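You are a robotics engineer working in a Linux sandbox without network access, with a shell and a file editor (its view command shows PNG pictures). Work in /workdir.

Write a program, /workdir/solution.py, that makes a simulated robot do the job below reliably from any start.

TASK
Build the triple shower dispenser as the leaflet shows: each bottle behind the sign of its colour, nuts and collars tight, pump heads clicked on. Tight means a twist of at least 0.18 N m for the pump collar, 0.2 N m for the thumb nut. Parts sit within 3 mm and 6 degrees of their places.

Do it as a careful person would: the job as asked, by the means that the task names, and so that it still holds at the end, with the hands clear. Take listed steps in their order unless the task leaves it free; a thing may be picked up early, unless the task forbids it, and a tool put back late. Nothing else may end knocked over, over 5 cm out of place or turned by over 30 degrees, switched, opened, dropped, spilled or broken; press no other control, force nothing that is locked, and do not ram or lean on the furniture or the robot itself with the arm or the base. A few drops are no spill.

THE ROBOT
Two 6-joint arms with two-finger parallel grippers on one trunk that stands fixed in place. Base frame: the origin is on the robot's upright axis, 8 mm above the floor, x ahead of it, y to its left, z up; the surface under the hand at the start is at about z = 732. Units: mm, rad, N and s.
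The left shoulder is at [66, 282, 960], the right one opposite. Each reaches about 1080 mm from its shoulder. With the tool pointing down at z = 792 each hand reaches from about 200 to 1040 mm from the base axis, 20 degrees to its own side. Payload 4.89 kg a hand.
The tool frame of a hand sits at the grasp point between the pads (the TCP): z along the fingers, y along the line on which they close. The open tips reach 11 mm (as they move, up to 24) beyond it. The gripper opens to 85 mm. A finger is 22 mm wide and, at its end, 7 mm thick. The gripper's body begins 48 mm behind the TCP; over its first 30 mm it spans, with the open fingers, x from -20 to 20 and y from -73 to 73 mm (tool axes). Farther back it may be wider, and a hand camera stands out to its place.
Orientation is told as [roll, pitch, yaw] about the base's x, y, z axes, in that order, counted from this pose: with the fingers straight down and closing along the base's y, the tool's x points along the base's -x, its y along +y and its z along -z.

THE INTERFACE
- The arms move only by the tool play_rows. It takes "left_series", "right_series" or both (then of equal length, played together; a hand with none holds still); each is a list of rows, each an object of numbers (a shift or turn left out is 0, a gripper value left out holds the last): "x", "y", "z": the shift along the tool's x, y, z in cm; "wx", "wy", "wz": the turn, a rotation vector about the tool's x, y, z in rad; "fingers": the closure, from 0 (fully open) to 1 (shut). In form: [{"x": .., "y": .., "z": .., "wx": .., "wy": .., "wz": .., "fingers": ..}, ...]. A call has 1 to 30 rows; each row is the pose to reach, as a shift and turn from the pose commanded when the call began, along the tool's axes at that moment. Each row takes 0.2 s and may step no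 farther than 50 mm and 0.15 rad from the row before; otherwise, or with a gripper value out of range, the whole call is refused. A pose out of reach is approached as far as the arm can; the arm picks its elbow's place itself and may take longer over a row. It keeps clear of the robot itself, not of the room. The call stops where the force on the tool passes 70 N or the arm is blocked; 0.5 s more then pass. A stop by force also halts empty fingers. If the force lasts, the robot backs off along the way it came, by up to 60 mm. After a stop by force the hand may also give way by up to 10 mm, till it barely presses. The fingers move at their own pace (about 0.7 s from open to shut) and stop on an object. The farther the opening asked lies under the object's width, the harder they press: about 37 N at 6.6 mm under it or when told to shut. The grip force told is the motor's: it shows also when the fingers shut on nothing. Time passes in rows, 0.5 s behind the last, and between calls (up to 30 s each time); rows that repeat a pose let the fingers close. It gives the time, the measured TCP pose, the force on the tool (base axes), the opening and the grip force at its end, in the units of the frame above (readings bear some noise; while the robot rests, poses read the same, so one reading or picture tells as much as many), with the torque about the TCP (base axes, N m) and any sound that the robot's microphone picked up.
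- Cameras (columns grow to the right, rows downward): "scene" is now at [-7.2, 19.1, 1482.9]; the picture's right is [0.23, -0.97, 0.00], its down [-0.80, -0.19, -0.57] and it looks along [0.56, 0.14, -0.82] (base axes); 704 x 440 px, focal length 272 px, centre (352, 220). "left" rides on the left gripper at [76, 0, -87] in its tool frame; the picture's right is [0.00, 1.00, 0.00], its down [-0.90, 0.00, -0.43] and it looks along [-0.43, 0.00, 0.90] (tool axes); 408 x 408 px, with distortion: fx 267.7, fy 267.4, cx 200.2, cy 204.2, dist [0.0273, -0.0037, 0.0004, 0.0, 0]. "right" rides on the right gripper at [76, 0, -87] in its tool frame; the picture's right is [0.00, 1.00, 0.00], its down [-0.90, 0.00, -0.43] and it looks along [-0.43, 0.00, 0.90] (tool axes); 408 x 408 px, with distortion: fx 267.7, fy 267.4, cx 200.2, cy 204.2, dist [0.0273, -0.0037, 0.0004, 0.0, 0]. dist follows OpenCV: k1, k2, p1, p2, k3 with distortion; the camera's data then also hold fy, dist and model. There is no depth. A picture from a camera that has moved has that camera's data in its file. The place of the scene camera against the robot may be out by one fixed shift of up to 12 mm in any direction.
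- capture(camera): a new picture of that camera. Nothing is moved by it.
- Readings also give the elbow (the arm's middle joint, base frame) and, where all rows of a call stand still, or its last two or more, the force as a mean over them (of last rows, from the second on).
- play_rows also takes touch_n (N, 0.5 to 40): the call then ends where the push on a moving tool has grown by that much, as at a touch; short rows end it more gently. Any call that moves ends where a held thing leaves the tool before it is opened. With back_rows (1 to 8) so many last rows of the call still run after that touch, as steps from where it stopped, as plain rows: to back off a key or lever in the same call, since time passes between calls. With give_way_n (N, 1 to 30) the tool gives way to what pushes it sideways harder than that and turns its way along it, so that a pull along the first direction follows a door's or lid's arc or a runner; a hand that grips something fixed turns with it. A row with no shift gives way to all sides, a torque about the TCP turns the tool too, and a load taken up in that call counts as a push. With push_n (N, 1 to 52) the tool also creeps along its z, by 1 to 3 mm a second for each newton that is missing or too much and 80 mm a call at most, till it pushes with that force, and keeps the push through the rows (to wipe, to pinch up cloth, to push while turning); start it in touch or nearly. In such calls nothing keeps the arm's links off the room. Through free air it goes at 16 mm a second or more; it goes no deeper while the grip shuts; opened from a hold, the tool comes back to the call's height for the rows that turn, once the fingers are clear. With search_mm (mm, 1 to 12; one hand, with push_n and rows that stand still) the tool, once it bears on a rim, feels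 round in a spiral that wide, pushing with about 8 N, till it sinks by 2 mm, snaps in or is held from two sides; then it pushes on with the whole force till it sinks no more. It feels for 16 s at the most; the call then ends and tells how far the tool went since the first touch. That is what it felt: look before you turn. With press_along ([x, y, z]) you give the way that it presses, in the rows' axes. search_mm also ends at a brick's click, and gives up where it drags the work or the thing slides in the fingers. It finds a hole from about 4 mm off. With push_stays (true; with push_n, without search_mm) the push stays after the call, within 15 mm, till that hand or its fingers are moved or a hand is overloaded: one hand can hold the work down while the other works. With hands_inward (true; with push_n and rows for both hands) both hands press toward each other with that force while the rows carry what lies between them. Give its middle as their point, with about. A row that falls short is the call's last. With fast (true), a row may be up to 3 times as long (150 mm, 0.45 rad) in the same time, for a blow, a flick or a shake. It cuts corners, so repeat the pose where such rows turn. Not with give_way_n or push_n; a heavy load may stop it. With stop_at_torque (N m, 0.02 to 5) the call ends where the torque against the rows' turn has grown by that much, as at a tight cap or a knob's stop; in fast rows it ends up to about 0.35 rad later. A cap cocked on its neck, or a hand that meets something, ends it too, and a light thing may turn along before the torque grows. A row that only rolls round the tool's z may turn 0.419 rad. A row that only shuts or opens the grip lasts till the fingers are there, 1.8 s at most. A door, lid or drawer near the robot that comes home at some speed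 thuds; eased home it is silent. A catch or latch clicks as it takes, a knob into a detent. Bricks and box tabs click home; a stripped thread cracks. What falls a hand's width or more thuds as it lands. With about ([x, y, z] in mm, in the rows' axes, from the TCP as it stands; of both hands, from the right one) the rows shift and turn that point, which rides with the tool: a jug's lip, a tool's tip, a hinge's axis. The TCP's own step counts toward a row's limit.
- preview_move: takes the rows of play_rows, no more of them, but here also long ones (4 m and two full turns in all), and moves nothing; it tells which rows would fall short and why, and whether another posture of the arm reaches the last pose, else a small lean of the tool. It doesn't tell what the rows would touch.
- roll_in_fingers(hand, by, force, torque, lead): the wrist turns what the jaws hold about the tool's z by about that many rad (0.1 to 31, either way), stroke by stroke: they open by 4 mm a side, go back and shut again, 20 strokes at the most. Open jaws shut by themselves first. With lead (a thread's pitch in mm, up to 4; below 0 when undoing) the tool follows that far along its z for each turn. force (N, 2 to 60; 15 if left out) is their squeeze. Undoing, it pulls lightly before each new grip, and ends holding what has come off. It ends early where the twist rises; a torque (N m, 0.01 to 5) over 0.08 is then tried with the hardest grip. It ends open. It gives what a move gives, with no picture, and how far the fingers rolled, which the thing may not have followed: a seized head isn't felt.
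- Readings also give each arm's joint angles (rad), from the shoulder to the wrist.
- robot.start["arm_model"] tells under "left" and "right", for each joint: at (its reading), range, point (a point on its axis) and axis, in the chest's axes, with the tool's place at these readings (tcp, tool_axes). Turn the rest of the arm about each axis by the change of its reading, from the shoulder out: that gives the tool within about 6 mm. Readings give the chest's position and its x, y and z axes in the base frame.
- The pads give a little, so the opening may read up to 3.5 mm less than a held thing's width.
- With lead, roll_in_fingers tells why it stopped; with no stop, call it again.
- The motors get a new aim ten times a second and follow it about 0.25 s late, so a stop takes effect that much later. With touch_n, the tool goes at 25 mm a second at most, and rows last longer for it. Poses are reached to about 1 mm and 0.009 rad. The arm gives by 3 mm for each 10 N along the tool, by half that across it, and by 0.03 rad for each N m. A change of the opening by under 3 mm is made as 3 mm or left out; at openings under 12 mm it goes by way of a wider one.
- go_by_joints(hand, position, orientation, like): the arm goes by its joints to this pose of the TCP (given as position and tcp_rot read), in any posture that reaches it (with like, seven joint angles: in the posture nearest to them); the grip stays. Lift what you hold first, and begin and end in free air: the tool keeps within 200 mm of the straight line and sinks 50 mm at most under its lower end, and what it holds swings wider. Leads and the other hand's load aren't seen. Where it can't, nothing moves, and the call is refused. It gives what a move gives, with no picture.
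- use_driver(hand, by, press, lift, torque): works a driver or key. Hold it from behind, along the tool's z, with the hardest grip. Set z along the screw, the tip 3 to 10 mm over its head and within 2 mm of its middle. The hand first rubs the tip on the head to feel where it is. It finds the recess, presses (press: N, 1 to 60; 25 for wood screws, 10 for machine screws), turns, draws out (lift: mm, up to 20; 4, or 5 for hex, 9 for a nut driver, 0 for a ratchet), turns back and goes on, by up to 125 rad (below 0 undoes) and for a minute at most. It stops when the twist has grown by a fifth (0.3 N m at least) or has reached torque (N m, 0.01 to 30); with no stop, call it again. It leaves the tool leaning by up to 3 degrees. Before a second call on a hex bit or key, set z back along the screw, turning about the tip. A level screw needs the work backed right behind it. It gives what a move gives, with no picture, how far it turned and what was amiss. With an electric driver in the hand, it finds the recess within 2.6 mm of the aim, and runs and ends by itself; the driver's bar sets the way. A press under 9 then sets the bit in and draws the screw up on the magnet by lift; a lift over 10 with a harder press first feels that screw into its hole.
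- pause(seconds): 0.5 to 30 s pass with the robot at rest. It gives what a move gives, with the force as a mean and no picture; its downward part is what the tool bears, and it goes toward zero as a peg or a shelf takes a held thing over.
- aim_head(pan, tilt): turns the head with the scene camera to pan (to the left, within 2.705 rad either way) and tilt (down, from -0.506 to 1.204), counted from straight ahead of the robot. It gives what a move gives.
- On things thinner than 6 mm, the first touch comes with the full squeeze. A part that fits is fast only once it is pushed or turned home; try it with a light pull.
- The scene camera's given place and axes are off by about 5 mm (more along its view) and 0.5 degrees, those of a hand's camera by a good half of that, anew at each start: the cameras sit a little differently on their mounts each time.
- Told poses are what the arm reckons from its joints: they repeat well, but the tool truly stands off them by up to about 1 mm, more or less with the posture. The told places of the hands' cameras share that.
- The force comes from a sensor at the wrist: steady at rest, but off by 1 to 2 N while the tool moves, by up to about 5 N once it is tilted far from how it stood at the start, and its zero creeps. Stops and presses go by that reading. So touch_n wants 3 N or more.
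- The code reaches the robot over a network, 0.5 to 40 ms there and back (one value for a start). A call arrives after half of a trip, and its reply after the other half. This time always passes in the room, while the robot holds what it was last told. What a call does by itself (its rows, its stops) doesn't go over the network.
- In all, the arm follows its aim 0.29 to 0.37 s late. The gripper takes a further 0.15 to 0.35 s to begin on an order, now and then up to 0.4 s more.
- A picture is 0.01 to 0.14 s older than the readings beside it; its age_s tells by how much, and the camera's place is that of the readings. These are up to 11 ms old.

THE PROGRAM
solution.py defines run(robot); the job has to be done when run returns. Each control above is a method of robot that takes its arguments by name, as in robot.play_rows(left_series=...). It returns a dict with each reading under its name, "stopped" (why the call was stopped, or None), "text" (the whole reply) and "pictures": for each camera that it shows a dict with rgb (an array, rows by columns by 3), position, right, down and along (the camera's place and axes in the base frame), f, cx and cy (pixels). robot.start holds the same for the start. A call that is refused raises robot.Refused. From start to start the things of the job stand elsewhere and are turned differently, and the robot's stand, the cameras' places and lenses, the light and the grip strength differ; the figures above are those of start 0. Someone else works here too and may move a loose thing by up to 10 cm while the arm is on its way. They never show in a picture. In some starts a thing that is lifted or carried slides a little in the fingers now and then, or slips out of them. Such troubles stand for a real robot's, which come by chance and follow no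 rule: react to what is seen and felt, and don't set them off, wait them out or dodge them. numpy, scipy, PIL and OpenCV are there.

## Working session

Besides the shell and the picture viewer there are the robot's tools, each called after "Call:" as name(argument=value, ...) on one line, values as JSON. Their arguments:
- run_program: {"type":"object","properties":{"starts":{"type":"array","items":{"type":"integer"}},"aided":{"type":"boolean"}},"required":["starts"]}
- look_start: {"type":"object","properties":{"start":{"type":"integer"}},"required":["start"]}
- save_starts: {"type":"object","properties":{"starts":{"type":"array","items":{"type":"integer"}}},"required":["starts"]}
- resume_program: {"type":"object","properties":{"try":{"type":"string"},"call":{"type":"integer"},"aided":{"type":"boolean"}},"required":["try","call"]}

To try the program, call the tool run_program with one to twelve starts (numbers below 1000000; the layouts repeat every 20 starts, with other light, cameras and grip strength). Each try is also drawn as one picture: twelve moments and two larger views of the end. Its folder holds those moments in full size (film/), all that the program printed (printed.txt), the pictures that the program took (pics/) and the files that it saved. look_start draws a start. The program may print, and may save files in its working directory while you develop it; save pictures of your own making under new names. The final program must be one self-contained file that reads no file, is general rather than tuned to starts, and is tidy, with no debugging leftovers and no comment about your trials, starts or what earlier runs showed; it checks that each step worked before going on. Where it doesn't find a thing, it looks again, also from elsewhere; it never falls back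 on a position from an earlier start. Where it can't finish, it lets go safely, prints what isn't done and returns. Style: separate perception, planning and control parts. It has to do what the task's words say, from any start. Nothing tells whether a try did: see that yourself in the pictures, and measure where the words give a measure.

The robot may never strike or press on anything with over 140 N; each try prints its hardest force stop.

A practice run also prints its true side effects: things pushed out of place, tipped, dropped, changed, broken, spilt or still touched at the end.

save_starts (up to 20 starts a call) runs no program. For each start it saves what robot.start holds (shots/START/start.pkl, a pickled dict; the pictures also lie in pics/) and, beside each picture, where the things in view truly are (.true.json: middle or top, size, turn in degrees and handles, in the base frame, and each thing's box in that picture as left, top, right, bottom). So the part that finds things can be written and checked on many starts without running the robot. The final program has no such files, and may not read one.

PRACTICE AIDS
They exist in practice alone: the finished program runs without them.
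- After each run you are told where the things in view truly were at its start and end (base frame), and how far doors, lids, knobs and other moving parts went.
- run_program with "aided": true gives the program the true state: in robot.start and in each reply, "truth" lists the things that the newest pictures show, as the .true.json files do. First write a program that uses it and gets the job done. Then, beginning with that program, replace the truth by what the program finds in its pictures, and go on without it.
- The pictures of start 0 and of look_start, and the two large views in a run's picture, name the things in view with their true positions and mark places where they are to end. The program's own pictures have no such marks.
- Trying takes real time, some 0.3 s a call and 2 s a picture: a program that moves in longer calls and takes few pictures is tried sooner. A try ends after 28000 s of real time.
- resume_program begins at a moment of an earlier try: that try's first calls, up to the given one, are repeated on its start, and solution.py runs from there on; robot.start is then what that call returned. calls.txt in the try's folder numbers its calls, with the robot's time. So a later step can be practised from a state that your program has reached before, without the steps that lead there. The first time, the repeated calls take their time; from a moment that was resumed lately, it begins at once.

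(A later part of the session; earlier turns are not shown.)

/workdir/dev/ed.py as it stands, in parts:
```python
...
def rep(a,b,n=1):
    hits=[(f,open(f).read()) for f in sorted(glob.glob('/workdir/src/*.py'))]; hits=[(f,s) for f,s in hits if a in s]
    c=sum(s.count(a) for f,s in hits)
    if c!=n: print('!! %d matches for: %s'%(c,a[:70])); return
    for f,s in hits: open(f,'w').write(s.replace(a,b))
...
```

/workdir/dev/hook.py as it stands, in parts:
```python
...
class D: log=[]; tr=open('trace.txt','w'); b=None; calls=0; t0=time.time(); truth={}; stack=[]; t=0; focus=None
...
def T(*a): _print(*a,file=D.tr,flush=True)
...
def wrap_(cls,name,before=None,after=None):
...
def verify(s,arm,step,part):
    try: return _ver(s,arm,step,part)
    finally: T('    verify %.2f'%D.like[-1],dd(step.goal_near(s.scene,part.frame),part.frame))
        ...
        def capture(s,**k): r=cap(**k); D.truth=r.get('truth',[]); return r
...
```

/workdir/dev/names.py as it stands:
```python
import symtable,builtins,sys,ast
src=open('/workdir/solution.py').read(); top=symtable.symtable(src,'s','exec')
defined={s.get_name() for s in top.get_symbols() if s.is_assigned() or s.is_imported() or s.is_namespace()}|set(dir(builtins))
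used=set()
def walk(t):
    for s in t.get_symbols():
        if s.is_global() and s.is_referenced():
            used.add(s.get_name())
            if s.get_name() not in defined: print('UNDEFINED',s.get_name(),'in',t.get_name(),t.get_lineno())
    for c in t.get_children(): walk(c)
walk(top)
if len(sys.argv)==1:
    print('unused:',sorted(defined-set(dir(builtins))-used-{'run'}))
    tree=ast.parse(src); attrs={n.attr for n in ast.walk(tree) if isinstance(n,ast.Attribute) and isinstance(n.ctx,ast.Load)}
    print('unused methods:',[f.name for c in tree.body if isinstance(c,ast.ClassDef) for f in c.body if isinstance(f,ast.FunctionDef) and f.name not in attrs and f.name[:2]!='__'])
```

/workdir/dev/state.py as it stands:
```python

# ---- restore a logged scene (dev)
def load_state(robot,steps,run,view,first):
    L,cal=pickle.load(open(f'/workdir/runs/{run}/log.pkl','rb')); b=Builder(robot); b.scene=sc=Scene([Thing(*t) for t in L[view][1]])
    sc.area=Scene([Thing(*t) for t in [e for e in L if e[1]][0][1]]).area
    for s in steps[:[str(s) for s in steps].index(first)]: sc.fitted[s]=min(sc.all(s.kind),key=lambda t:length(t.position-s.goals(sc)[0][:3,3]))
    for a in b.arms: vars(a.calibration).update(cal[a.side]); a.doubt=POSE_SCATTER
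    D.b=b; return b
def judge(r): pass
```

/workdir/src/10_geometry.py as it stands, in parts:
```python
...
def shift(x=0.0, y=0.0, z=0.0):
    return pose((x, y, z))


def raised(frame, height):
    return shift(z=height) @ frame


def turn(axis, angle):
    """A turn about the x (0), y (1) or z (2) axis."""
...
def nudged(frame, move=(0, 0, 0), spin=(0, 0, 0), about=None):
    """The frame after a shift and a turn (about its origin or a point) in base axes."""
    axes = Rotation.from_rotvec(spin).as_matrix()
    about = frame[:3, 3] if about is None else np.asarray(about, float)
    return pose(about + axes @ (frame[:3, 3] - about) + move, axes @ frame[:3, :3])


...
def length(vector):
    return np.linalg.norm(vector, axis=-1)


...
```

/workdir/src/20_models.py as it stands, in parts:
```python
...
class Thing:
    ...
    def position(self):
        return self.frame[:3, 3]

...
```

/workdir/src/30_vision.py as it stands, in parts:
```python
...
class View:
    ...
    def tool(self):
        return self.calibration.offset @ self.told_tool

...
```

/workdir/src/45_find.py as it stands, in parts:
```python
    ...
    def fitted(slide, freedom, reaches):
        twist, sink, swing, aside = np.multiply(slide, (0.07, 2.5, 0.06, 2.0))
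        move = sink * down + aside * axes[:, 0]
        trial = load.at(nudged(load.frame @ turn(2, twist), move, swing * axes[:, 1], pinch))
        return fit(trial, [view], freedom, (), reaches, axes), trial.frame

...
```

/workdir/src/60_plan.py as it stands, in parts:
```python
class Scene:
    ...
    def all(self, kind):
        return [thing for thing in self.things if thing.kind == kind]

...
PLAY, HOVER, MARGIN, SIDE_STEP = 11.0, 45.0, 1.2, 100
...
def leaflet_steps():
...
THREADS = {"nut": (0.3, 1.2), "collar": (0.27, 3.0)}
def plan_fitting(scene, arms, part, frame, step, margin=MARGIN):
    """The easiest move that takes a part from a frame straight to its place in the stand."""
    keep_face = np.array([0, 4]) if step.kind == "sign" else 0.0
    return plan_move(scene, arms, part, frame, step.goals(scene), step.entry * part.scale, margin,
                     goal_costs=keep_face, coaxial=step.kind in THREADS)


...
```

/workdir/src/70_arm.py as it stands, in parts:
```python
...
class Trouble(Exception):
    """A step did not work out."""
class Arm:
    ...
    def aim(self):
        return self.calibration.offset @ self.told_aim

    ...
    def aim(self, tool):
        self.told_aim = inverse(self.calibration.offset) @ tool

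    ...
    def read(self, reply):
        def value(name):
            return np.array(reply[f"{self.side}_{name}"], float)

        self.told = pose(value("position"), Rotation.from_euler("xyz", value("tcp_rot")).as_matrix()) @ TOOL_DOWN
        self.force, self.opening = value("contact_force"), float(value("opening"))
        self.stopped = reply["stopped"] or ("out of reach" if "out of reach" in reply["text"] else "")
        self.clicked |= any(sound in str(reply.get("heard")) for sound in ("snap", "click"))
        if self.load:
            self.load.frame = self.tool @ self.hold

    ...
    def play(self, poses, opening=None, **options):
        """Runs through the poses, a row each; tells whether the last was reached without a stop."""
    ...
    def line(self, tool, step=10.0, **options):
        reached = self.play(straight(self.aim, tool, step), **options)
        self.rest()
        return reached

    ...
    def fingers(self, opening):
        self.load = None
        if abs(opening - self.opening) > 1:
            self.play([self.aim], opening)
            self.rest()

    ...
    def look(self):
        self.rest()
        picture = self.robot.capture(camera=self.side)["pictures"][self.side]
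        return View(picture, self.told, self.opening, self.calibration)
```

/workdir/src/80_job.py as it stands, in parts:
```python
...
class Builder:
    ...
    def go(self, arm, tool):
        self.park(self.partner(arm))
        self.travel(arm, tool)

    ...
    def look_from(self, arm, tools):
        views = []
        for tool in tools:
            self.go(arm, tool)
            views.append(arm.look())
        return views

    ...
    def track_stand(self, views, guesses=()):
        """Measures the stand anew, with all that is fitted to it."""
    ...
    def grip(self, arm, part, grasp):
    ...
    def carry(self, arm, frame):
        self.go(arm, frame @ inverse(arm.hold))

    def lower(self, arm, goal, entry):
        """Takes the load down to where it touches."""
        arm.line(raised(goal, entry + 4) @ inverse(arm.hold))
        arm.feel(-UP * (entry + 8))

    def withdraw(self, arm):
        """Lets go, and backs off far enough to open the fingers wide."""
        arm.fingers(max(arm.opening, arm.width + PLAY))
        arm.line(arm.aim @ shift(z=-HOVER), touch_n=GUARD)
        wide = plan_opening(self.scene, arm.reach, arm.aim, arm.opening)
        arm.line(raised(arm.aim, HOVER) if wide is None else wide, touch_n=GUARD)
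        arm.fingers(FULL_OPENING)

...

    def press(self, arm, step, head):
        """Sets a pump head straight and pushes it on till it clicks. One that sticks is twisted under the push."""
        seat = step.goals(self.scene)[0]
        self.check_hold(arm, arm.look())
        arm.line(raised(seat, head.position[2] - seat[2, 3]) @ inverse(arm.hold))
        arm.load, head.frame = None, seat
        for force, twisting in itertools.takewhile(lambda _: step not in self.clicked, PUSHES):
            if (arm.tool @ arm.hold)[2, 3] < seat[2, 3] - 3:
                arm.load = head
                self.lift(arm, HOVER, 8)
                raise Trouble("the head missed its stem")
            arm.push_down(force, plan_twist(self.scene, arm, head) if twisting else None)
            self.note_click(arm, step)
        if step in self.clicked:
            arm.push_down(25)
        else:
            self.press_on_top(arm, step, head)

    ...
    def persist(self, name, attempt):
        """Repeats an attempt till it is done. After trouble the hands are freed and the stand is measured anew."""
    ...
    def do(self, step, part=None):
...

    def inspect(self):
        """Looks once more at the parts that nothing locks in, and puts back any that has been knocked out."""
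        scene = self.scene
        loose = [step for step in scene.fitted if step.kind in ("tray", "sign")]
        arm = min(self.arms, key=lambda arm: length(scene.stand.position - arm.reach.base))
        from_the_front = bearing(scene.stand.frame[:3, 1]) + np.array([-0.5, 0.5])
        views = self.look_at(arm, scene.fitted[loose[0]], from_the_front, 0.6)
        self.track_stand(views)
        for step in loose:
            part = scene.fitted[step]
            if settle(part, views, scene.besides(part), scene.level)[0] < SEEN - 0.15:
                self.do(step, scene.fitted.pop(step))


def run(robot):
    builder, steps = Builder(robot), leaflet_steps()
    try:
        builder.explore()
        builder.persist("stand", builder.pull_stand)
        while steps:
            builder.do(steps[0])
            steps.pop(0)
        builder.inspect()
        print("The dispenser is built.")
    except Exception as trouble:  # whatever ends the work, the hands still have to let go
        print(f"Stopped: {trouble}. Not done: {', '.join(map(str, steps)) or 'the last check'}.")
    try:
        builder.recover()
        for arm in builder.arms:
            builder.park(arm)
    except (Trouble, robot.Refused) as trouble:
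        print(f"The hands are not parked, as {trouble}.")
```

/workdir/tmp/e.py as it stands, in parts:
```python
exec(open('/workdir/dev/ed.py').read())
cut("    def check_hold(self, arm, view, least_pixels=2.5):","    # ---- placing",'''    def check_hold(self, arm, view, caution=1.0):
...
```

View /workdir/tmp/m.png

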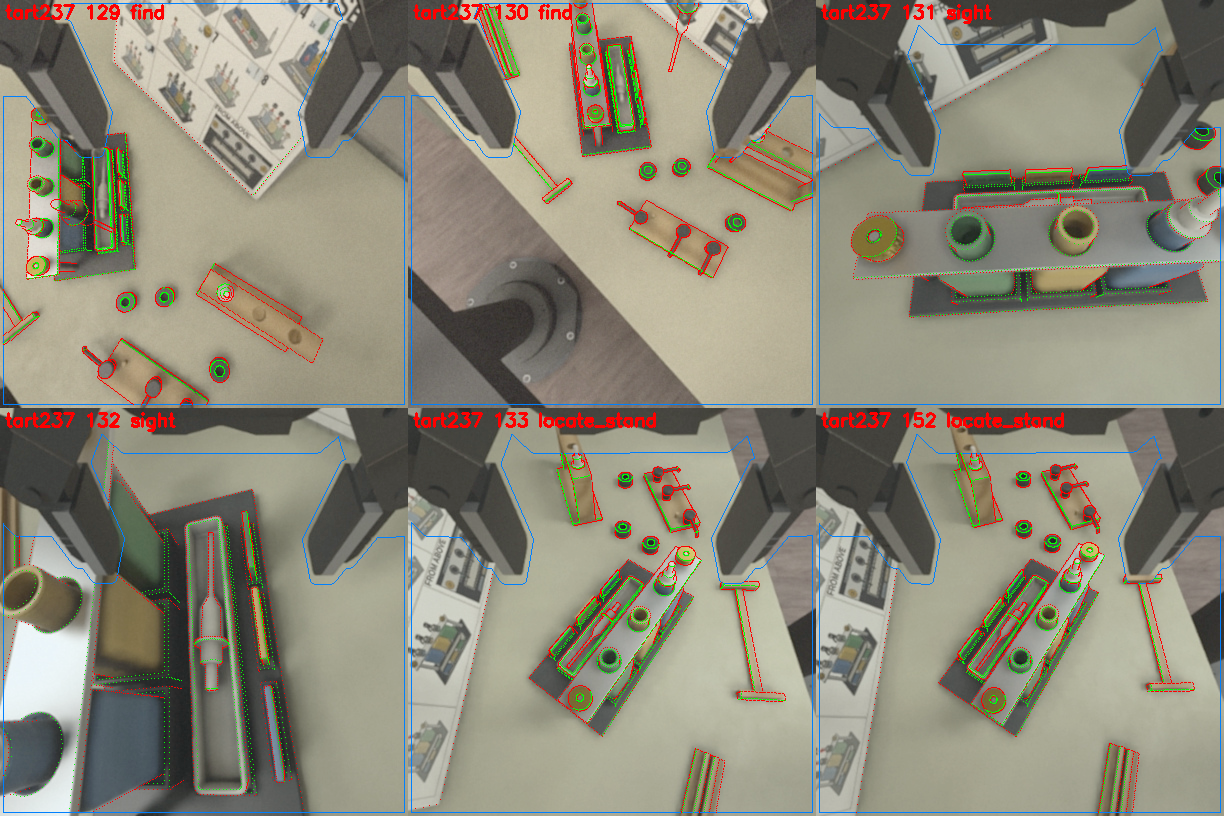

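```bash
cd /workdir && cat dev/sec.sh; awk '/== middle insert/{f=1} f' runs/050_start237/trace.txt | grep -n '~\|met some' | cut -c1-220 | head -20; sed -n '738,748p' runs/050_start237/calls.txt | cut -c1-300
```

```text
#!/bin/bash
# dev/sec.sh RUN 'step name' [maxlines]
awk -v s="== $2" 'index($0,"== ")==1{p=(index($0,s)==1)} p' /workdir/runs/$1/trace.txt | sed 's/  */ /g;s/array//g;s/np.float64//g;s/; the commanded pose is now the measured one//;s/\[ /[/g;s/ \]/]/g' | cut -c1-${W:-170} | head -${3:-40}
5:    ~ t1447.3 stopped in row 15 (right hand): the held thing left the tool; the commanded pose is now the measured one | heard thud open 0.0 [ 645.5  -63.6 1010. ] [ 0.2  0.4 -0.8]
17:  !! the fingers met something on the way to the insert in grip [view 133 call 743] 
18:  > middle insert: the fingers met something on the way to the insert
28:  !! the fingers met something on the way to the insert in grip [view 152 call 823] 
29:  > middle insert: the fingers met something on the way to the insert
39:  !! the fingers met something on the way to the insert in grip [view 171 call 903] 
40:  > middle insert: the fingers met something on the way to the insert
50:  !! the fingers met something on the way to the insert in grip [view 190 call 983] 
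51:  > middle insert: the fingers met something on the way to the insert
61:  !! the fingers met something on the way to the insert in grip [view 209 call 1064] 
62:  > middle insert: the fingers met something on the way to the insert
72:  !! the fingers met something on the way to the insert in grip [view 228 call 1145] 
73:  > middle insert: the fingers met something on the way to the insert
83:  !! the fingers met something on the way to the insert in grip [view 247 call 1223] 
84:  > middle insert: the fingers met something on the way to the insert
94:  !! the fingers met something on the way to the insert in grip [view 266 call 1305] 
95:  > middle insert: the fingers met something on the way to the insert
105:  !! the fingers met something on the way to the insert in grip [view 285 call 1385] 
106:  > middle insert: the fingers met something on the way to the insert
116:  !! the fingers met something on the way to the insert in grip [view 304 call 1465] 
738 1636.6 s play_rows
739 1637.6 s pause
740 1640.7 s play_rows
741 1641.7 s pause
742 1643.0 s play_rows
743 1644.0 s pause
744 1646.5 s play_rows
745 1647.5 s pause
746 1648.8 s play_rows
747 1649.8 s pause
748 1651.2 s play_rows
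```

```bash
cd /workdir && ls dev/x_col*; tail -n 30 dev/x_col*.py; for r in 054 055; do echo $r; cat runs/${r}_*/trace.txt | cut -c1-200 | head -50; done; ls runs/054*/
```

```text
dev/x_col.py
dev/x_col2.py
dev/x_col3.py
==> dev/x_col.py <==

def rep_(arm,part,tag):
    arm.resting=False; arm.rest(); tr=arm.robot.capture(camera=arm.side)['truth']
    T('@',tag,'tq %.2f'%arm.reply[arm.side+'_torque'][2],'yaw %.1f'%np.degrees(lean_and_yaw(arm.tool)[1]),[t['yaw'] for k in ('collar','bottle') for t in tr if k in t['name'] and length((t['centre']-part.pivot)[:2])<20])
def _run(robot):
    steps=leaflet_steps(); b=load_state(robot,steps,'050_start234',128,'left head'); sc=b.scene
    robot.aim_head(pan=2.6,tilt=-0.4); [robot.capture(camera=c) for c in ('scene','left','right')]
    for step,part in sc.fitted.items():
        if step.kind=='collar':
            sc.tried_grips=[]; move=plan_fitting(sc,b.arms,part,part.frame,step); arm=move.arm; tool=part.frame@move.grasp.frame
            b.sight(part,move); rep_(arm,part,'hover'); b.grip(arm,part,move.grasp); arm.load=None
            for k in range(7):
                arm.play([arm.aim@turn(2,0.025)]); rep_(arm,part,k)
                if arm.reply[arm.side+'_torque'][2]>0.2: break
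            for q in (0.27,0.35):
                arm.roll(6,3,q); rep_(arm,part,('roll',q,arm.reply.get('fingers rolled')))
                arm.line(tool_pose((*part.position[:2],tool[2,3]),lean_and_yaw(arm.aim)[1]))
            b.withdraw(arm)

==> dev/x_col2.py <==

def rel(arm,tag):
    tr=arm.robot.capture(camera=arm.side)['truth']; o=[]
    for s,p in D.b.scene.fitted.items():
        if s.kind=='collar':
            y=[[t['yaw'] for t in tr if k in t['name'] and length((t['centre']-p.pivot)[:2])<20] for k in ('collar','bottle')]
            o.append(int((y[0][0]-y[1][0])%360) if all(y) else y[0])
    T('@',tag,o)
wrap_(Arm,'push_down',after=lambda c,r,s,*a,**k:rel(s,('push',a[0],*k)))
wrap_(Builder,'lower',after=lambda c,r,s,arm,goal,*a:rel(arm,'lower %.1f'%(arm.load.position[2]-goal[2,3])))
wrap_(Builder,'withdraw',after=lambda c,r,s,arm:rel(arm,'withdraw'))
_low=Builder.lower
Builder.lower=lambda s,arm,goal,e:_low(s,arm,nudged(goal,OFF.pop(0) if OFF else (0,0,0)),e)
OFF=[(0,0,0),(2,1.5,0),(-2,-1.5,0)]
def _run(robot):
    steps=leaflet_steps(); b=load_state(robot,steps,'050_start234',128,'left head'); sc=b.scene
    robot.aim_head(pan=2.6,tilt=-0.4); [robot.capture(camera=c) for c in ('scene','left','right')]
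    for step in steps[-3:]: b.do(step)
    for step,part in list(sc.fitted.items())[:-5]:
        if step.kind in THREADS:
            sc.tried_grips=[]; move=plan_fitting(sc,b.arms,part,part.frame,step); arm=move.arm; tool=part.frame@move.grasp.frame
            arm.fingers(move.grasp.opening); b.go(arm,tool@shift(z=-HOVER)); b.grip(arm,part,move.grasp); arm.load=None; rel(arm,'grip '+str(step))
            for k in range(12 if step.kind=='nut' else 3): arm.play([arm.aim@turn(2,0.015)]); arm.rest()
            b.withdraw(arm)

==> dev/x_col3.py <==

D.last=None
def _rel(c,r,s,reply):
    if not D.b: return
    tr=reply.get('truth',[]); p=[p for k,p in D.b.scene.fitted.items() if k.kind=='collar'][0]
    y=[t['yaw'] for k in ('collar','bottle','insert') for t in tr if k in t['name'] and length((t['centre']-p.pivot)[:2])<20]
    if y!=D.last: T('@ t%.0f'%D.t,D.stack[-2:],y,s.side,s.tool[:3,3]-p.position,s.force)
    D.last=y
wrap_(Arm,'read',after=_rel)
def _run(robot):
    steps=leaflet_steps(); b=load_state(robot,steps,'050_start234',128,'left head'); sc=b.scene
    robot.capture(camera='scene')
    for _ in range(4): b.arms[0].read(robot.pause(seconds=20))
    b.do(steps[-3])
054
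== left head view 0 call 2 t 1799 real 4
  pick right at [ 381.9 -261.6    8.6] up 2 cost 0.0 tilt 0 lift 30 
    sight [-0.3  0.1  1.5] [0.  0.  0.1] like 0.82 0.84
    held 23.5/23.3 t1825.8
    share 0.26
    stand 0.76 [-0.2  0.4  0. ] [ 0.  0. -0.]
    lower [ 0.6 -0.  10. ] [-0.2 -0.2 -0.1] [ 0.2  0.9 -0.1]
@ lower 10.0 [113, 182, 66]
    push (12,)  {} [ 0.4  0.3 -3.3] [ 0.2 -0.3  0. ] [-0.6  0.7 11.1]
@ ('push', 12) [113, 182, 66]
    push (20,)  {} [ 0.  -0.3 -1.6] [-0.1 -0.  -0. ] [-1.7 -0.1 19.5]
@ ('push', 20) [113, 182, 66]
    ~ t1851.5  | heard snap open 23.5 [615.6  -7.6 915.8] [-1.8 -1.  27.8]
    push (28,)  {} [ 0.   0.8 -4.3] [0. 0. 0.] [-1.8 -1.  27.8]
@ ('push', 28) [113, 182, 66]
    push (25,)  {} [0.1 0.3 0. ] [0. 0. 0.] [-1.8 -1.2 25.6]
@ ('push', 25) [113, 182, 66]
@ withdraw [113, 182, 66]
    stand 0.73 [-0.2  0.1  0. ] [ 0.  0. -0.]
    verify 0.84 [0. 0. 0.] [0.  0.  0.3]
== middle head view 9 call 51 t 1870 real 137
  pick right at [ 411.1 -381.2   10.3] up 0 cost 0.0 tilt 0 lift 30 
    sight [-0.2 -0.7 -1.2] [0.  0.  0.1] like 0.86 0.87
    held 23.5/23.3 t1897.5
    share 0.05
    stand 0.72 [ 0.2 -0.1  0. ] [0. 0. 0.]
    lower [ 0.1  0.1 11.6] [0.3 0.  0.1] [0.7 0.8 0.4]
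@ lower 11.6 [113, 182, 66]
    push (8,)  {'search_mm': 3} [ 0.4 -2.4  0.4] [-0.2 -0.1 -0.9] [0.1 2.1 7.6]
@ ('push', 8, 'search_mm') [113, 182, 66]
    stand 0.73 [0.1 0.1 0. ] [ 0.  0. -0.]
    lower [-0.5  0.3 11.8] [0.  0.1 0.1] [ 0.3  0.7 -0.2]
@ lower 11.8 [113, 182, 66]
    push (8,)  {'search_mm': 3} [ 0.4  3.3 -3.8] [-0.2 -0.4 -0.5] [-0.5 -0.8  5.8]
@ ('push', 8, 'search_mm') [113, 182, 66]
    push (12,)  {} [ 0.2  0.2 -1.5] [ 0.  -0.1  0. ] [-1.5  0.1 10.5]
@ ('push', 12) [113, 182, 66]
    push (20,)  {} [ 0.4 -0.2 -0.1] [-0.  -0.1  0. ] [-2.8  0.1 18.9]
@ ('push', 20) [113, 182, 66]
    push (28,)  {} [ 0.  0. -1.] [ 0.1 -0.   0. ] [-4.6 -0.4 28.7]
@ ('push', 28) [113, 182, 66]
    ~ t1972.4  | heard snap open 23.5 [607.5 -72.5 914.2] [-1.5 -1.  22.6]
    push (24,) twist {} [-0.1  0.1 -5.6] [ 0.1  0.2 -0.3] [-1.5 -1.  22.6]
@ ('push', 24) [113, 182, 66]
    push (25,)  {} [ 0.2 -0.1  0. ] [ 0.1 -0.1  0.1] [-2.7 -0.2 24.7]
@ ('push', 25) [113, 182, 66]
@ withdraw [113, 182, 66]
    stand 0.72 [-0.1 -0.3  0. ] [ 0.  0. -0.]
    verify 0.71 [0. 0. 0.] [0. 0. 0.]
== right head view 19 call 111 t 1991 real 506
055
@ t1819 [] [-81.0, 172.0, -53.0] left [-236.5  710.   292.8] [ 0.  -2.1 -0.7]
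== left head view 0 call 6 t 1881 real 58
  pick right at [ 381.9 -261.6    8.6] up 2 cost 0.0 tilt 0 lift 30 
    sight [-0.3 -0.2  0.8] [ 0.  -0.   0.1] like 0.84 0.85
    held 23.5/23.3 t1905.0
    share 0.24
    stand 0.75 [-0.3  0.2  0. ] [ 0.  0. -0.]
    lower [-0.1  0.2  9.5] [0.1 0.  0.3] [-0.1  0.6  0. ]
    push (12,)  {} [ 0.6  0.1 -3.3] [ 0.1 -0.2 -0. ] [-1.5  0.3 13.3]
    push (20,)  {} [-0.2  0.  -0.1] [-0.  -0.2  0. ] [-1.1  0.2 19.3]
    push (28,)  {} [ 0.3  0.1 -0.1] [ 0.1 -0.1  0. ] [-2.2 -0.5 27.5]
    push (24,) twist {} [ 0.7  0.3 -4.3] [-0.3  0.  -0.5] [-1.3  0.3 23.5]
    ~ t1942.8  | heard snap open 23.5 [616.5  -8.5 915.4] [-2.7  0.  27.4]
@ t1943 ['do', 'press'] [-80.0, 173.0, -52.0] right [ 0.9  0.3 68.2] [-2.7  0.  27.4]
    push (28,) twist {} [-0.3 -0.3 -1.6] [ 0.1 -0.2  0.1] [-2.7  0.  27.4]
    push (25,)  {} [0.  0.1 0. ] [-0.1  0.   0.1] [-2.   0.4 25.2]
    stand 0.73 [-0.2  0.1  0. ] [0. 0. 0.]
    verify 0.81 [0. 0. 0.] [0.  0.  0.2]
END t 1961 real 249 calls 57
calls.txt
film
film.png
log.pkl
pics
printed.txt
solution.py
trace.txt
```

```bash
cd /workdir && grep -h '^@.*collar' runs/050_start*/trace.txt | cut -c1-200; for s in 234 242; do W=200 dev/sec.sh 050_start$s 'left collar' 20;  W=200 dev/sec.sh 050_start$s 'left head' 24; done
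```

```text
@ left collar 1.0:0.01 1.5:0.00 2.5:0.01 3.4:0.05 3.7:0.37
@ middle collar 0.8:0.01 1.9:-0.02 2.3:-0.01 3.3:0.02 3.6:0.38
@ right collar 0.9:0.00 2.0:0.02 2.7:0.02 3.2:0.15 3.5:0.41
@ left collar 0.9:-0.01 1.7:-0.01 2.5:0.01 3.2:0.12 4.0:0.14 4.8:0.16 5.6:0.17 6.2:0.20 7.4:0.23
@ middle collar 0.9:0.01 1.7:0.02 2.5:0.01 3.2:0.19 3.6:0.36
@ right collar 1.0:0.00 2.1:0.01 2.3:0.18 2.8:0.33
@ left collar 0.5:-0.01 1.6:0.02 2.4:0.00 3.2:0.15 3.7:0.34
@ middle collar 1.0:0.01 2.0:0.01 2.5:0.00 3.4:0.05 3.9:0.32
@ right collar 0.5:0.01 1.6:0.00 2.4:0.00 3.0:0.12 3.5:0.26
@ left collar 1.0:-0.01 2.0:-0.01 2.5:-0.01 3.6:0.00 4.4:0.09 5.2:0.10 6.0:0.12 6.8:0.17 7.3:0.21 8.3:0.28
@ middle collar 1.0:0.00 2.0:0.00 2.8:0.01 3.4:0.11 3.8:0.35
@ right collar 0.5:0.01 1.5:0.01 2.5:0.02 3.0:0.16 3.4:0.36
@ left collar 0.9:0.00 1.5:0.00 2.2:0.09 2.6:0.38
@ middle collar 0.6:0.03 1.8:0.02 2.2:0.00 3.0:0.20 3.7:0.27
@ right collar 0.9:-0.02 1.6:0.00 2.5:0.01 3.2:0.22
@ left collar 0.9:0.01 1.8:-0.02 2.6:0.01 3.2:0.24
@ middle collar 0.5:0.01 1.7:-0.01 2.6:0.01 3.3:0.12 3.6:0.33
@ right collar 0.5:0.03 1.6:0.02 2.6:0.05 3.0:0.07 3.5:0.34
@ left collar 1.0:0.01 1.7:0.02 2.8:0.04 3.0:0.24
@ middle collar 0.8:0.02 1.8:0.02 2.5:0.03 3.4:0.04 3.9:0.29
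@ right collar 0.5:-0.02 1.5:-0.01 2.4:0.03 2.8:0.17 3.3:0.32
== left collar view 111 call 646 t 1415 real 2360
 pick right at [505.8 -268.6 -1.6] up 0 cost 0.0 tilt 0 lift 30 
 sight [-0.1 -0.2 0.8] [0. -0. -0.] like 0.89 0.91
 held 30.4/31.3 t1443.9
 stand 0.77 [0. 0.4 0.] [0. 0. 0.1]
 lower [-0. -0.2 6.8] [-0. 0.1 -0.] [0.4 1.3 0.5]
 ~ t1534.4 the twist at the wrist rose to the torque asked for | heard open 46.0 [615.4 -8.6 874.] [0. 0.5 -0.1]
 roll 31 15.307 8 [-0.3 -0.7 -6.8] [0.7 0.2 12.6]
 stand 0.75 [0.1 0.2 0.] [0. 0. -0.]
 verify 0.78 [0.2 -0.8 0.] [0. 0. 0.]
== left head view 129 call 755 t 1799 real 3326
 pick right at [381.9 -261.6 8.6] up 2 cost 0.0 tilt 0 lift 30 
 sight [-0.4 0.4 1.7] [0. 0. 0.2] like 0.82 0.84
 held 23.5/23.3 t1824.4
 share 0.23
 stand 0.77 [0.2 0.3 0.] [0. 0. -0.]
 lower [0.5 0.1 10.9] [0.2 -0.1 0.1] [0. 0.6 0.]
 push (8,) {'search_mm': 3} [-4. -3.5 -3.8] [-0.3 -0.5 -0.6] [1.8 1.6 7.7]
 push (12,) {} [0.1 0.2 -0.1] [0. -0.1 -0.] [0. -0.2 13.]
 push (20,) {} [0.2 -0.2 -1.] [0.1 -0.1 -0.] [-1.4 0.5 21.]
 ~ t1867.1 | heard snap open 23.5 [615.5 -8.7 915.8] [-2.2 0. 29.4]
 push (28,) {} [0.4 0.1 -4.1] [-0. -0.2 -0.] [-2.2 0. 29.4]
 push (25,) {} [0.1 0.1 0.] [0. 0. 0.] [-1.4 0.4 25.3]
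 stand 0.75 [-0. 0.2 0.] [0. 0. 0.]
 verify 0.82 [0. 0. 0.] [0. 0. 0.4]
== left collar view 111 call 639 t 1340 real 2222
 pick right at [757. -290.1 0.] up 0 cost 0.0 tilt 0 lift 30 RELAY
 sight [-0.5 0.1 0.] [-0. -0. -0.] like 0.92 0.91
 held 30.4/30.3 t1370.7
 lower [-1.1 0.1 0.3] [0. 0.3 0.1] [-0.2 0.6 0.4]
 search collar [('0.92', ([599.5, -59.8, 0.]), 0)]
 pick left at [599.5 -59.8 0.] up 0 cost 0.0 tilt 0 lift 30 
 sight [-0.5 -0. 0.] [-0. 0. 0.] like 0.91 0.93
 held 30.4/30.3 t1448.8
 stand 0.82 [0.5 -0.4 0.] [0. 0. 0.]
 lower [-0.6 -0. 6.] [0.1 -0. -0.1] [-0.1 -0.4 1.3]
 ~ t1529.0 the twist at the wrist rose to the torque asked for | heard open 46.0 [838.6 85.4 873.7] [-0.3 -0.3 0.3]
 roll 31 13.823 7 [0.5 0.2 -6.] [-0.3 0.8 -25.7]
 stand 0.77 [0. 0.1 0.] [0. 0. 0.]
 verify 0.77 [-0.7 -0.2 0.] [0. 0. 0.]
== left head view 135 call 796 t 1792 real 3225
 pick left at [692.5 -213.9 9.9] up 0 cost 0.0 tilt 0 lift 30 
 sight [-0.1 -0.1 -1.9] [0. 0. 0.3] like 0.85 0.86
 held 22.6/22.5 t1829.8
 share 0.05
 stand 0.75 [0.4 -0.2 0.] [0. 0. 0.1]
 lower [0.6 -0.3 6.2] [-0. -0. -0.1] [-0.5 -0.8 -0.3]
 push (12,) {} [0.3 0. -1.1] [0. -0.2 0.] [-1.9 -0.2 12.1]
 push (20,) {} [-0.2 0.3 0.] [-0.2 -0.2 0.] [-1.1 -1.3 19.3]
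 push (28,) {} [0.2 0. -0.1] [0. -0.2 0.] [-2.8 -0.7 27.9]
 ~ t1861.1 | heard snap open 22.6 [838.8 84.7 911.6] [-1.7 -0.9 24.2]
 push (24,) twist {} [0.1 -0.2 -5.9] [0.2 0. -0.] [-1.7 -0.9 24.2]
 push (25,) {} [-0.1 -0.1 0.] [0. -0.1 0.1] [-0.2 0.3 26.]
 stand 0.76 [0.1 -0.1 0.] [0. 0. -0.]
 verify 0.85 [0. 0. 0.] [0. 0. -0.8]
```

```bash
cd /workdir && cat dev/build.sh; cat > dev/x_col4.py <<'EOF'

D.last=None
def _rel(c,r,s,reply):
    if not D.b: return
    tr=reply.get('truth',[]); o=[]
    for k,p in D.b.scene.fitted.items():
        if k.kind=='collar':
            y=[[t['yaw'] for t in tr if k in t['name'] and length((t['centre']-p.pivot)[:2])<20] for k in ('collar','bottle')]
            o.append(int((y[0][0]-y[1][0])%360) if all(y) else -1)
    if D.last is None: D.last=[-9]*3
    if any(a>=0 and abs(a-b)>1 for a,b in zip(o,D.last)):
        T('@ t%.0f'%D.t,D.stack[-2:],o,s.side,s.tool[:3,3],s.force); D.last=[a if a>=0 else b for a,b in zip(o,D.last)]
wrap_(Arm,'read',after=_rel)
_ins=Builder.insert
def insert(s,arm,step,goal):
    part=arm.load; e=step.entry; s.carry(arm,raised(goal,e+15)); arm.look()
    for off in [(0.6,0,0),(0,0,0),(2,0,0),(0,2,0),(-2,0,0),(0,-2,0),(4,0,0),(0,5,0),(-6,0,0),(0.6,0,0)]:
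        s.lower(arm,nudged(goal,off),e); arm.line(raised(arm.aim,goal[2,3]+e+15-part.position[2]))
    _ins(s,arm,step,goal)
Builder.insert=insert
def _run(robot):
    steps=leaflet_steps(); b=load_state(robot,steps,'050_start234',128,'left head'); sc=b.scene
    robot.aim_head(pan=2.6,tilt=-0.4); [robot.capture(camera=c) for c in ('scene','left','right')]
    b.arms[0].read(robot.pause(seconds=.5))
    b.do(steps[-3]); b.do(steps[-2])
EOF
dev/build.sh dev/hook.py dev/state.py dev/x_col4.py; head -c 600 runs/054*/calls.txt; wc -l runs/054*/calls.txt
```

```text
#!/bin/bash
# usage: dev/build.sh [extra dev files]  -> solution.py
cd /workdir; cat src/*.py "$@" > solution.py; python3 dev/names.py "$@"; rm -rf __pycache__
1 1.3 s play_rows
2 2.3 s pause
3 3.2 s play_rows
4 4.3 s pause
5 7.0 s play_rows
6 8.0 s pause
7 11.5 s play_rows
8 12.6 s pause
9 12.6 s capture
10 15.1 s play_rows
11 16.1 s pause
12 16.2 s capture
13 18.7 s play_rows
14 19.7 s pause
15 19.8 s capture
16 22.3 s play_rows
17 23.3 s pause
18 23.4 s capture
19 26.9 s play_rows
20 27.9 s pause
21 30.4 s play_rows
22 31.4 s pause
23 31.5 s capture
24 34.0 s play_rows
25 35.0 s pause
26 35.1 s capture
27 37.6 s play_rows
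28 38.6 s pause
29 38.7 s capture
30 41.2 s play_rows
31 42.2 s pause
32 42.2 s capture
33 50.6 s play_rows
34 51.6 s pause
35 1054 runs/054_start234/calls.txt
```

Call:
resume_program(try="050_start234", call=752, aided=true)

```text
start 234: the program ran to its end; ended at 2101 s after 232 calls; force stops 0; side effects: none; picture: runs/056_start234/film.png
truly, at the start (base frame, mm): dispenser stand middle [573.0, -68.0, 793.0], turned -98.0 degrees; drip tray middle [487.0, 374.0, 741.0], turned -20.0 degrees; square bottle middle [555.0, 221.0, 790.0], turned -126.0 degrees; shampoo sign middle [456.0, 149.0, 751.0], turned -92.0 degrees; pump insert middle [560.0, -346.0, 807.0], turned -95.0 degrees; square bottle middle [647.0, 205.0, 790.0], turned -104.0 degrees; conditioner sign middle [461.0, 283.0, 751.0], turned -92.0 degrees; pump insert middle [555.0, -401.0, 807.0], turned -95.0 degrees; square bottle middle [706.0, 107.0, 790.0], turned -108.0 degrees; body wash sign middle [459.0, 216.0, 751.0], turned -92.0 degrees; pump insert middle [550.0, -455.0, 807.0], turned -95.0 degrees; locking bar middle [378.0, -31.0, 748.0], turned -80.0 degrees; pump collar middle [604.0, -279.0, 740.0], turned -35.0 degrees; pump head middle [394.0, -245.0, 753.0], turned 141.0 degrees; pump collar middle [505.0, -269.0, 740.0], turned 60.0 degrees; pump head middle [389.0, -325.0, 753.0], turned -89.0 degrees
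truly, at the end (base frame, mm): dispenser stand middle [573.0, -69.0, 793.0], turned -98.0 degrees; drip tray middle [548.0, -66.0, 751.0], turned -98.0 degrees; square bottle middle [616.0, -9.0, 800.0], turned 173.0 degrees; shampoo sign middle [521.0, 4.0, 755.0], turned -98.0 degrees; pump insert middle [597.0, -139.0, 825.0], turned -71.0 degrees; square bottle middle [607.0, -73.0, 800.0], turned -98.0 degrees; conditioner sign middle [512.0, -60.0, 755.0], turned -98.0 degrees; pump insert middle [607.0, -73.0, 825.0], turned -53.0 degrees; square bottle middle [597.0, -138.0, 800.0], turned -99.0 degrees; body wash sign middle [503.0, -125.0, 755.0], turned -98.0 degrees; pump insert middle [616.0, -8.0, 825.0], turned -52.0 degrees; locking bar middle [607.0, -74.0, 836.0], turned -98.0 degrees; pump collar middle [607.0, -73.0, 855.0], turned 86.0 degrees; pump head middle [596.0, -5.0, 892.0], turned -98.0 degrees; pump collar middle [616.0, -9.0, 855.0], turned -80.0 degrees; pump collar middle [597.0, -138.0, 855.0], turned -33.0 degrees
```

```bash
cd /workdir && cat runs/056_*/trace.txt | sed 's/  */ /g' | cut -c1-160
```

```text
@ t1803 [] [107, 182, 66] left [ 379.3 700.9 1139.8] [ 0.3 -2. -0.6]
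== left head view 0 call 3 t 1803 real 3
 pick right at [ 381.9 -261.6 8.6] up 2 cost 0.0 tilt 0 lift 30 
 sight [-0.3 -0. 1.3] [ 0. -0. 0.1] like 0.82 0.84
 held 23.5/23.3 t1826.8
 share 0.25
 lower [ 0.1 -0.1 11.5] [0.1 0.1 0. ] [ 0. 1.1 -0.2]
 lower [ 0.1 0.3 10.4] [0.1 0.1 0. ] [ 0. 0.6 -0.2]
 lower [-0.4 0.6 11.8] [0.1 0.1 0. ] [0. 1. 0.]
 lower [-0.1 -0.2 10. ] [0.1 0.1 0. ] [0.1 0.5 0.1]
 lower [-0.4 -0.1 13.2] [0.1 0.1 0. ] [0.1 0.6 0.4]
 lower [ 0.4 -0.6 13.2] [0.1 0.1 0. ] [0.3 1.2 0.8]
 lower [ 0.6 0.4 12.5] [0.1 0.1 0. ] [-0.2 0.7 0.7]
 lower [-0.2 -0.1 11.1] [-0.2 -0.3 0.1] [-0.1 0.5 0.1]
 lower [ 0.3 0.1 11.5] [-0.2 -0.3 0.1] [0.3 0.7 0.2]
 lower [-0.5 0.3 10.4] [0.1 0.1 0. ] [0.1 0.7 0.1]
 hold SLID () [-0.2 -0.1 -0.2] [-0. -0.2 11.2] view 5
 stand 0.74 [-0.2 0.3 0. ] [0. 0. 0.]
 lower [ 0.2 -0.1 8.4] [-0.3 0.1 0. ] [0.4 0.4 0.4]
 push (12,) {} [ 0.4 0. -3.2] [ 0.1 -0.2 -0. ] [-0.6 1. 11.7]
 push (20,) {} [0.3 0.1 0. ] [ 0. -0.2 -0. ] [-2.1 0.4 20.1]
 push (28,) {} [0.4 0.3 0.2] [ 0. -0.1 0. ] [-3. -0.8 28.1]
 push (24,) twist {} [-0.2 0.3 -4.6] [ 0.1 -0.3 -0.1] [-0.9 -0.5 23.4]
 ~ t1934.6 | heard snap open 23.1 [616.4 -8. 913.4] [-2.6 -1.3 28.1]
 push (28,) twist {} [-0.2 -0.1 -1.4] [ 0.1 0.1 -0.1] [-2.6 -1.3 28.1]
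 push (25,) {} [-0.2 -0.2 -0.1] [0.1 0. 0.2] [-0.3 0.7 23.2]
 stand 0.72 [-0.2 -0.3 0. ] [ 0. 0. -0.]
 verify 0.81 [0. 0. 0.] [0. 0. 0.1]
== middle head view 10 call 117 t 1952 real 317
 pick right at [ 411.1 -381.2 10.3] up 0 cost 0.0 tilt 0 lift 30 
 sight [-0.1 -0.6 -1.1] [0. 0. 0.2] like 0.87 0.88
 held 23.5/23.3 t1980.3
 share 0.06
 lower [-0.2 -0. 9.4] [-0.2 -0.1 -0.1] [-0.2 0.8 0.4]
 lower [ 0.7 -0.2 9.4] [-0.2 -0.1 -0.1] [0.1 0.7 0.6]
 lower [ 0.1 0.3 10.8] [-0.2 -0.1 -0.1] [ 0.2 0.3 -0.2]
 lower [-0.1 -0.4 9.7] [-0.2 -0.1 -0.1] [0.2 0.5 0.3]
@ t2022 ['do', 'lower'] [107, 184, 66] right [605.3 -73.4 924. ] [0.3 0.7 0.3]
 lower [-0.1 0.4 9.6] [ 0.2 0.3 -0.1] [0.1 0.7 0. ]
 lower [-0.2 0.2 10.8] [ 0.2 0.3 -0.1] [ 0.2 0.9 -0.1]
 lower [ 0.2 0.4 11.8] [-0.1 -0.2 0.3] [0.3 1. 0.2]
 lower [ 0.2 -0.3 11.7] [-0.1 -0.2 0.3] [0.2 0.9 0.3]
 lower [-0.1 0.1 11.7] [ 0. 0.1 -0. ] [ 0.5 1. -0.1]
 lower [0.3 0.4 9.3] [ 0. 0.1 -0. ] [0.2 0.6 0.4]
 stand 0.73 [0.1 0.6 0. ] [ 0. 0. -0.]
 lower [0.3 0. 9.4] [ 0. 0.1 -0. ] [-0.1 1.1 -0.1]
 push (12,) {} [ 0.4 0. -3.3] [-0. -0.1 0. ] [-1.3 -0.2 12.3]
 push (20,) {} [ 0.2 -0.1 -0.2] [ 0.1 -0.1 -0. ] [-2.9 -0.9 20.4]
 push (28,) {} [-0.2 0. -1.2] [ 0.1 -0.3 0. ] [-2.5 -1.4 27.7]
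 ~ t2082.7 | heard snap open 23.5 [607.9 -73. 914.6] [-1.5 -1.5 24.9]
 push (24,) twist {} [ 0.2 -0.2 -5.1] [ 0.1 -0. -0.4] [-1.5 -1.5 24.9]
 push (25,) {} [ 0. -0.1 -0.1] [ 0.1 -0.1 0.1] [-1.1 -1.1 24.4]
 stand 0.75 [-0.1 -0. 0. ] [ 0. 0. -0.]
 verify 0.77 [0. 0. 0.] [ 0. 0. -0.6]
END t 2100 real 612 calls 230
```

```bash
cd /workdir && cat dev/ed.py && python3 - <<'EOF'
exec(open('/workdir/dev/ed.py').read())
rep('''        self.force, self.opening = value("contact_force"), float(value("opening"))
''','''        self.force, self.torque, self.opening = value("contact_force"), value("torque"), float(value("opening"))
''')
rep('''    def press(self, arm, step, head):
''','''    def retighten(self, step):
        """Turns a collar under its head by one short stroke; tells whether it is tight. The bottle turns along by
        its play in the pocket, and is turned back by as much."""
        collar, stride, torques = self.scene.fitted[step], 0.008, [0.0]
        move = plan_fitting(self.scene, self.arms, collar, collar.frame, step)
        if move is None:
            raise Trouble("no grasp reaches the collar")
        arm, wanted = move.arm, THREADS[step.kind][0]
        arm.fingers(move.grasp.opening)
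        self.track_stand(self.look_from(arm, [collar.frame @ move.grasp.frame @ shift(z=-HOVER)]))
        at_rest = arm.torque[2]
        self.grip(arm, collar, move.grasp)
        arm.load = None
        while torques[-1] < wanted and len(torques) < 30:
            arm.play([arm.aim @ turn(2, stride)] * 3)
            torques.append(arm.torque[2] - at_rest)
        arm.line(arm.aim @ turn(2, -stride * min(np.less(torques, 0.06).sum(), 9)))
        self.withdraw(arm)
        return torques[-1] >= wanted

    def press(self, arm, step, head):
''')
rep('''        """Looks once more at the parts that nothing locks in, and puts back any that has been knocked out."""
''','''        """Looks once more at the parts that nothing locks in, and puts back any that has been knocked out."""
''')
rep('''    def inspect(self):
''','''    def secure(self, step):
        """Putting a head on can work its collar loose, so that is tightened again, and the head is checked after."""
        self.persist(step.host, lambda: self.retighten(step.host))
        head = self.scene.fitted.pop(step)
        try:
            self.verify(min(self.arms, key=lambda arm: arm.parked), step, head)
            self.scene.fitted[step] = head
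        except Trouble:
            self.do(step, head)

    def inspect(self):
''')
rep('''        builder.inspect()
''','''        for step in [step for step in builder.scene.fitted if step.kind == "head"]:
            builder.secure(step)
        builder.inspect()
''')
EOF
cat > dev/x_sec.py <<'EOF'

D.last=None
def _rel(c,r,s,reply):
    if not D.b: return
    tr=reply.get('truth',[]); o=[]
    for k,p in D.b.scene.fitted.items():
        if k.kind=='collar':
            y=[[t['yaw'] for t in tr if k in t['name'] and length((t['centre']-p.pivot)[:2])<28] for k in ('collar','bottle','head')]
            o+=[int((y[0][0]-y[1][0])%360) if all(y[:2]) else None,*[int(u[0]) if u else None for u in y[1:]]]
    if D.last is None: D.last=[-999]*9
    if any(a is not None and abs(a-b)>1 for a,b in zip(o,D.last)):
        T('@ t%.0f'%D.t,D.stack[-2:],o,'%.2f'%s.torque[2]); D.last=[a if a is not None else b for a,b in zip(o,D.last)]
wrap_(Arm,'read',after=_rel)
def _run(robot):
    steps=leaflet_steps(); b=load_state(robot,steps,'050_start234',128,'left head'); sc=b.scene
    robot.aim_head(pan=2.6,tilt=-0.4); [robot.capture(camera=c) for c in ('scene','left','right')]
    b.do(steps[-3]); b.do(steps[-2])
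    def wrench(step,angles):
        part=sc.fitted[step]; sc.tried_grips=[]; move=plan_fitting(sc,b.arms,part,part.frame,step); arm=move.arm
        arm.fingers(move.grasp.opening); b.go(arm,part.frame@move.grasp.frame@shift(z=-HOVER)); arm.look(); b.grip(arm,part,move.grasp); arm.load=None; o=[]
        for a in angles: arm.play([arm.aim@turn(2,a)]*3); o.append('%.2f'%arm.torque[2])
        T('@ wrench',*o); b.withdraw(arm)
    wrench(steps[-6],[-0.02]*16+[0.05])
    b.secure(steps[-3]); b.secure(steps[-2])
    wrench(steps[-4],[0.015]*40)
EOF
cat >> dev/hook.py <<'EOF'
def _sec(s,step): D.b=s; T('== secure',step,'view',len(D.log),'call',D.calls,'t %.0f'%D.t)
wrap_(Builder,'secure',_sec); D.tq=[]
wrap_(Arm,'play',after=lambda c,r,s,p,*a,**k:D.stack[-1:]==['retighten'] and len(p)==3 and p[0] is p[1] and D.tq.append('%.0f'%(100*s.torque[2])))
wrap_(Builder,'retighten',lambda *a:D.tq.clear(),lambda c,r,s,step:T('    retighten',r,*D.tq))
EOF
dev/build.sh dev/hook.py dev/state.py dev/x_sec.py
```

```text
import glob
def rep(a,b,n=1):
    hits=[(f,open(f).read()) for f in sorted(glob.glob('/workdir/src/*.py'))]; hits=[(f,s) for f,s in hits if a in s]
    c=sum(s.count(a) for f,s in hits)
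    if c!=n: print('!! %d matches for: %s'%(c,a[:70])); return
    for f,s in hits: open(f,'w').write(s.replace(a,b))
def cut(a,z,b):
    "replace from a up to (not including) z; z=None: to the file's end"
    hits=[(f,open(f).read()) for f in sorted(glob.glob('/workdir/src/*.py'))]; hits=[(f,s) for f,s in hits if a in s]
    if sum(s.count(a) for f,s in hits)!=1: print('!! matches for:',a[:70]); return
    f,s=hits[0]; i=s.index(a); j=len(s) if z is None else s.index(z,i+len(a)); open(f,'w').write(s[:i]+b+s[j:])
```

Call:
resume_program(try="050_start234", call=752, aided=true)

```text
start 234: the program ran to its end; ended at 2258 s after 314 calls; force stops 0; side effects: none; picture: runs/057_start234/film.png
truly, at the start (base frame, mm): dispenser stand middle [573.0, -68.0, 793.0], turned -98.0 degrees; drip tray middle [487.0, 374.0, 741.0], turned -20.0 degrees; square bottle middle [555.0, 221.0, 790.0], turned -126.0 degrees; shampoo sign middle [456.0, 149.0, 751.0], turned -92.0 degrees; pump insert middle [560.0, -346.0, 807.0], turned -95.0 degrees; square bottle middle [647.0, 205.0, 790.0], turned -104.0 degrees; conditioner sign middle [461.0, 283.0, 751.0], turned -92.0 degrees; pump insert middle [555.0, -401.0, 807.0], turned -95.0 degrees; square bottle middle [706.0, 107.0, 790.0], turned -108.0 degrees; body wash sign middle [459.0, 216.0, 751.0], turned -92.0 degrees; pump insert middle [550.0, -455.0, 807.0], turned -95.0 degrees; locking bar middle [378.0, -31.0, 748.0], turned -80.0 degrees; pump collar middle [604.0, -279.0, 740.0], turned -35.0 degrees; pump head middle [394.0, -245.0, 753.0], turned 141.0 degrees; pump collar middle [505.0, -269.0, 740.0], turned 60.0 degrees; pump head middle [389.0, -325.0, 753.0],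 turned -89.0 degrees
truly, at the end (base frame, mm): dispenser stand middle [573.0, -69.0, 793.0], turned -98.0 degrees; drip tray middle [548.0, -66.0, 751.0], turned -98.0 degrees; square bottle middle [616.0, -9.0, 800.0], turned 169.0 degrees; shampoo sign middle [521.0, 4.0, 755.0], turned -98.0 degrees; pump insert middle [597.0, -138.0, 825.0], turned -77.0 degrees; square bottle middle [607.0, -73.0, 800.0], turned -99.0 degrees; conditioner sign middle [513.0, -60.0, 755.0], turned -98.0 degrees; pump insert middle [607.0, -73.0, 825.0], turned -54.0 degrees; square bottle middle [597.0, -138.0, 800.0], turned -101.0 degrees; body wash sign middle [503.0, -125.0, 755.0], turned -98.0 degrees; pump insert middle [616.0, -8.0, 825.0], turned -53.0 degrees; locking bar middle [607.0, -74.0, 836.0], turned -98.0 degrees; pump collar middle [607.0, -73.0, 855.0], turned 83.0 degrees; pump collar middle [616.0, -9.0, 855.0], turned -79.0 degrees; pump collar middle [597.0, -138.0, 855.0], turned -45.0 degrees; pump head middle [586.0, -69.0, 891.0], turned -100.0 degrees
```

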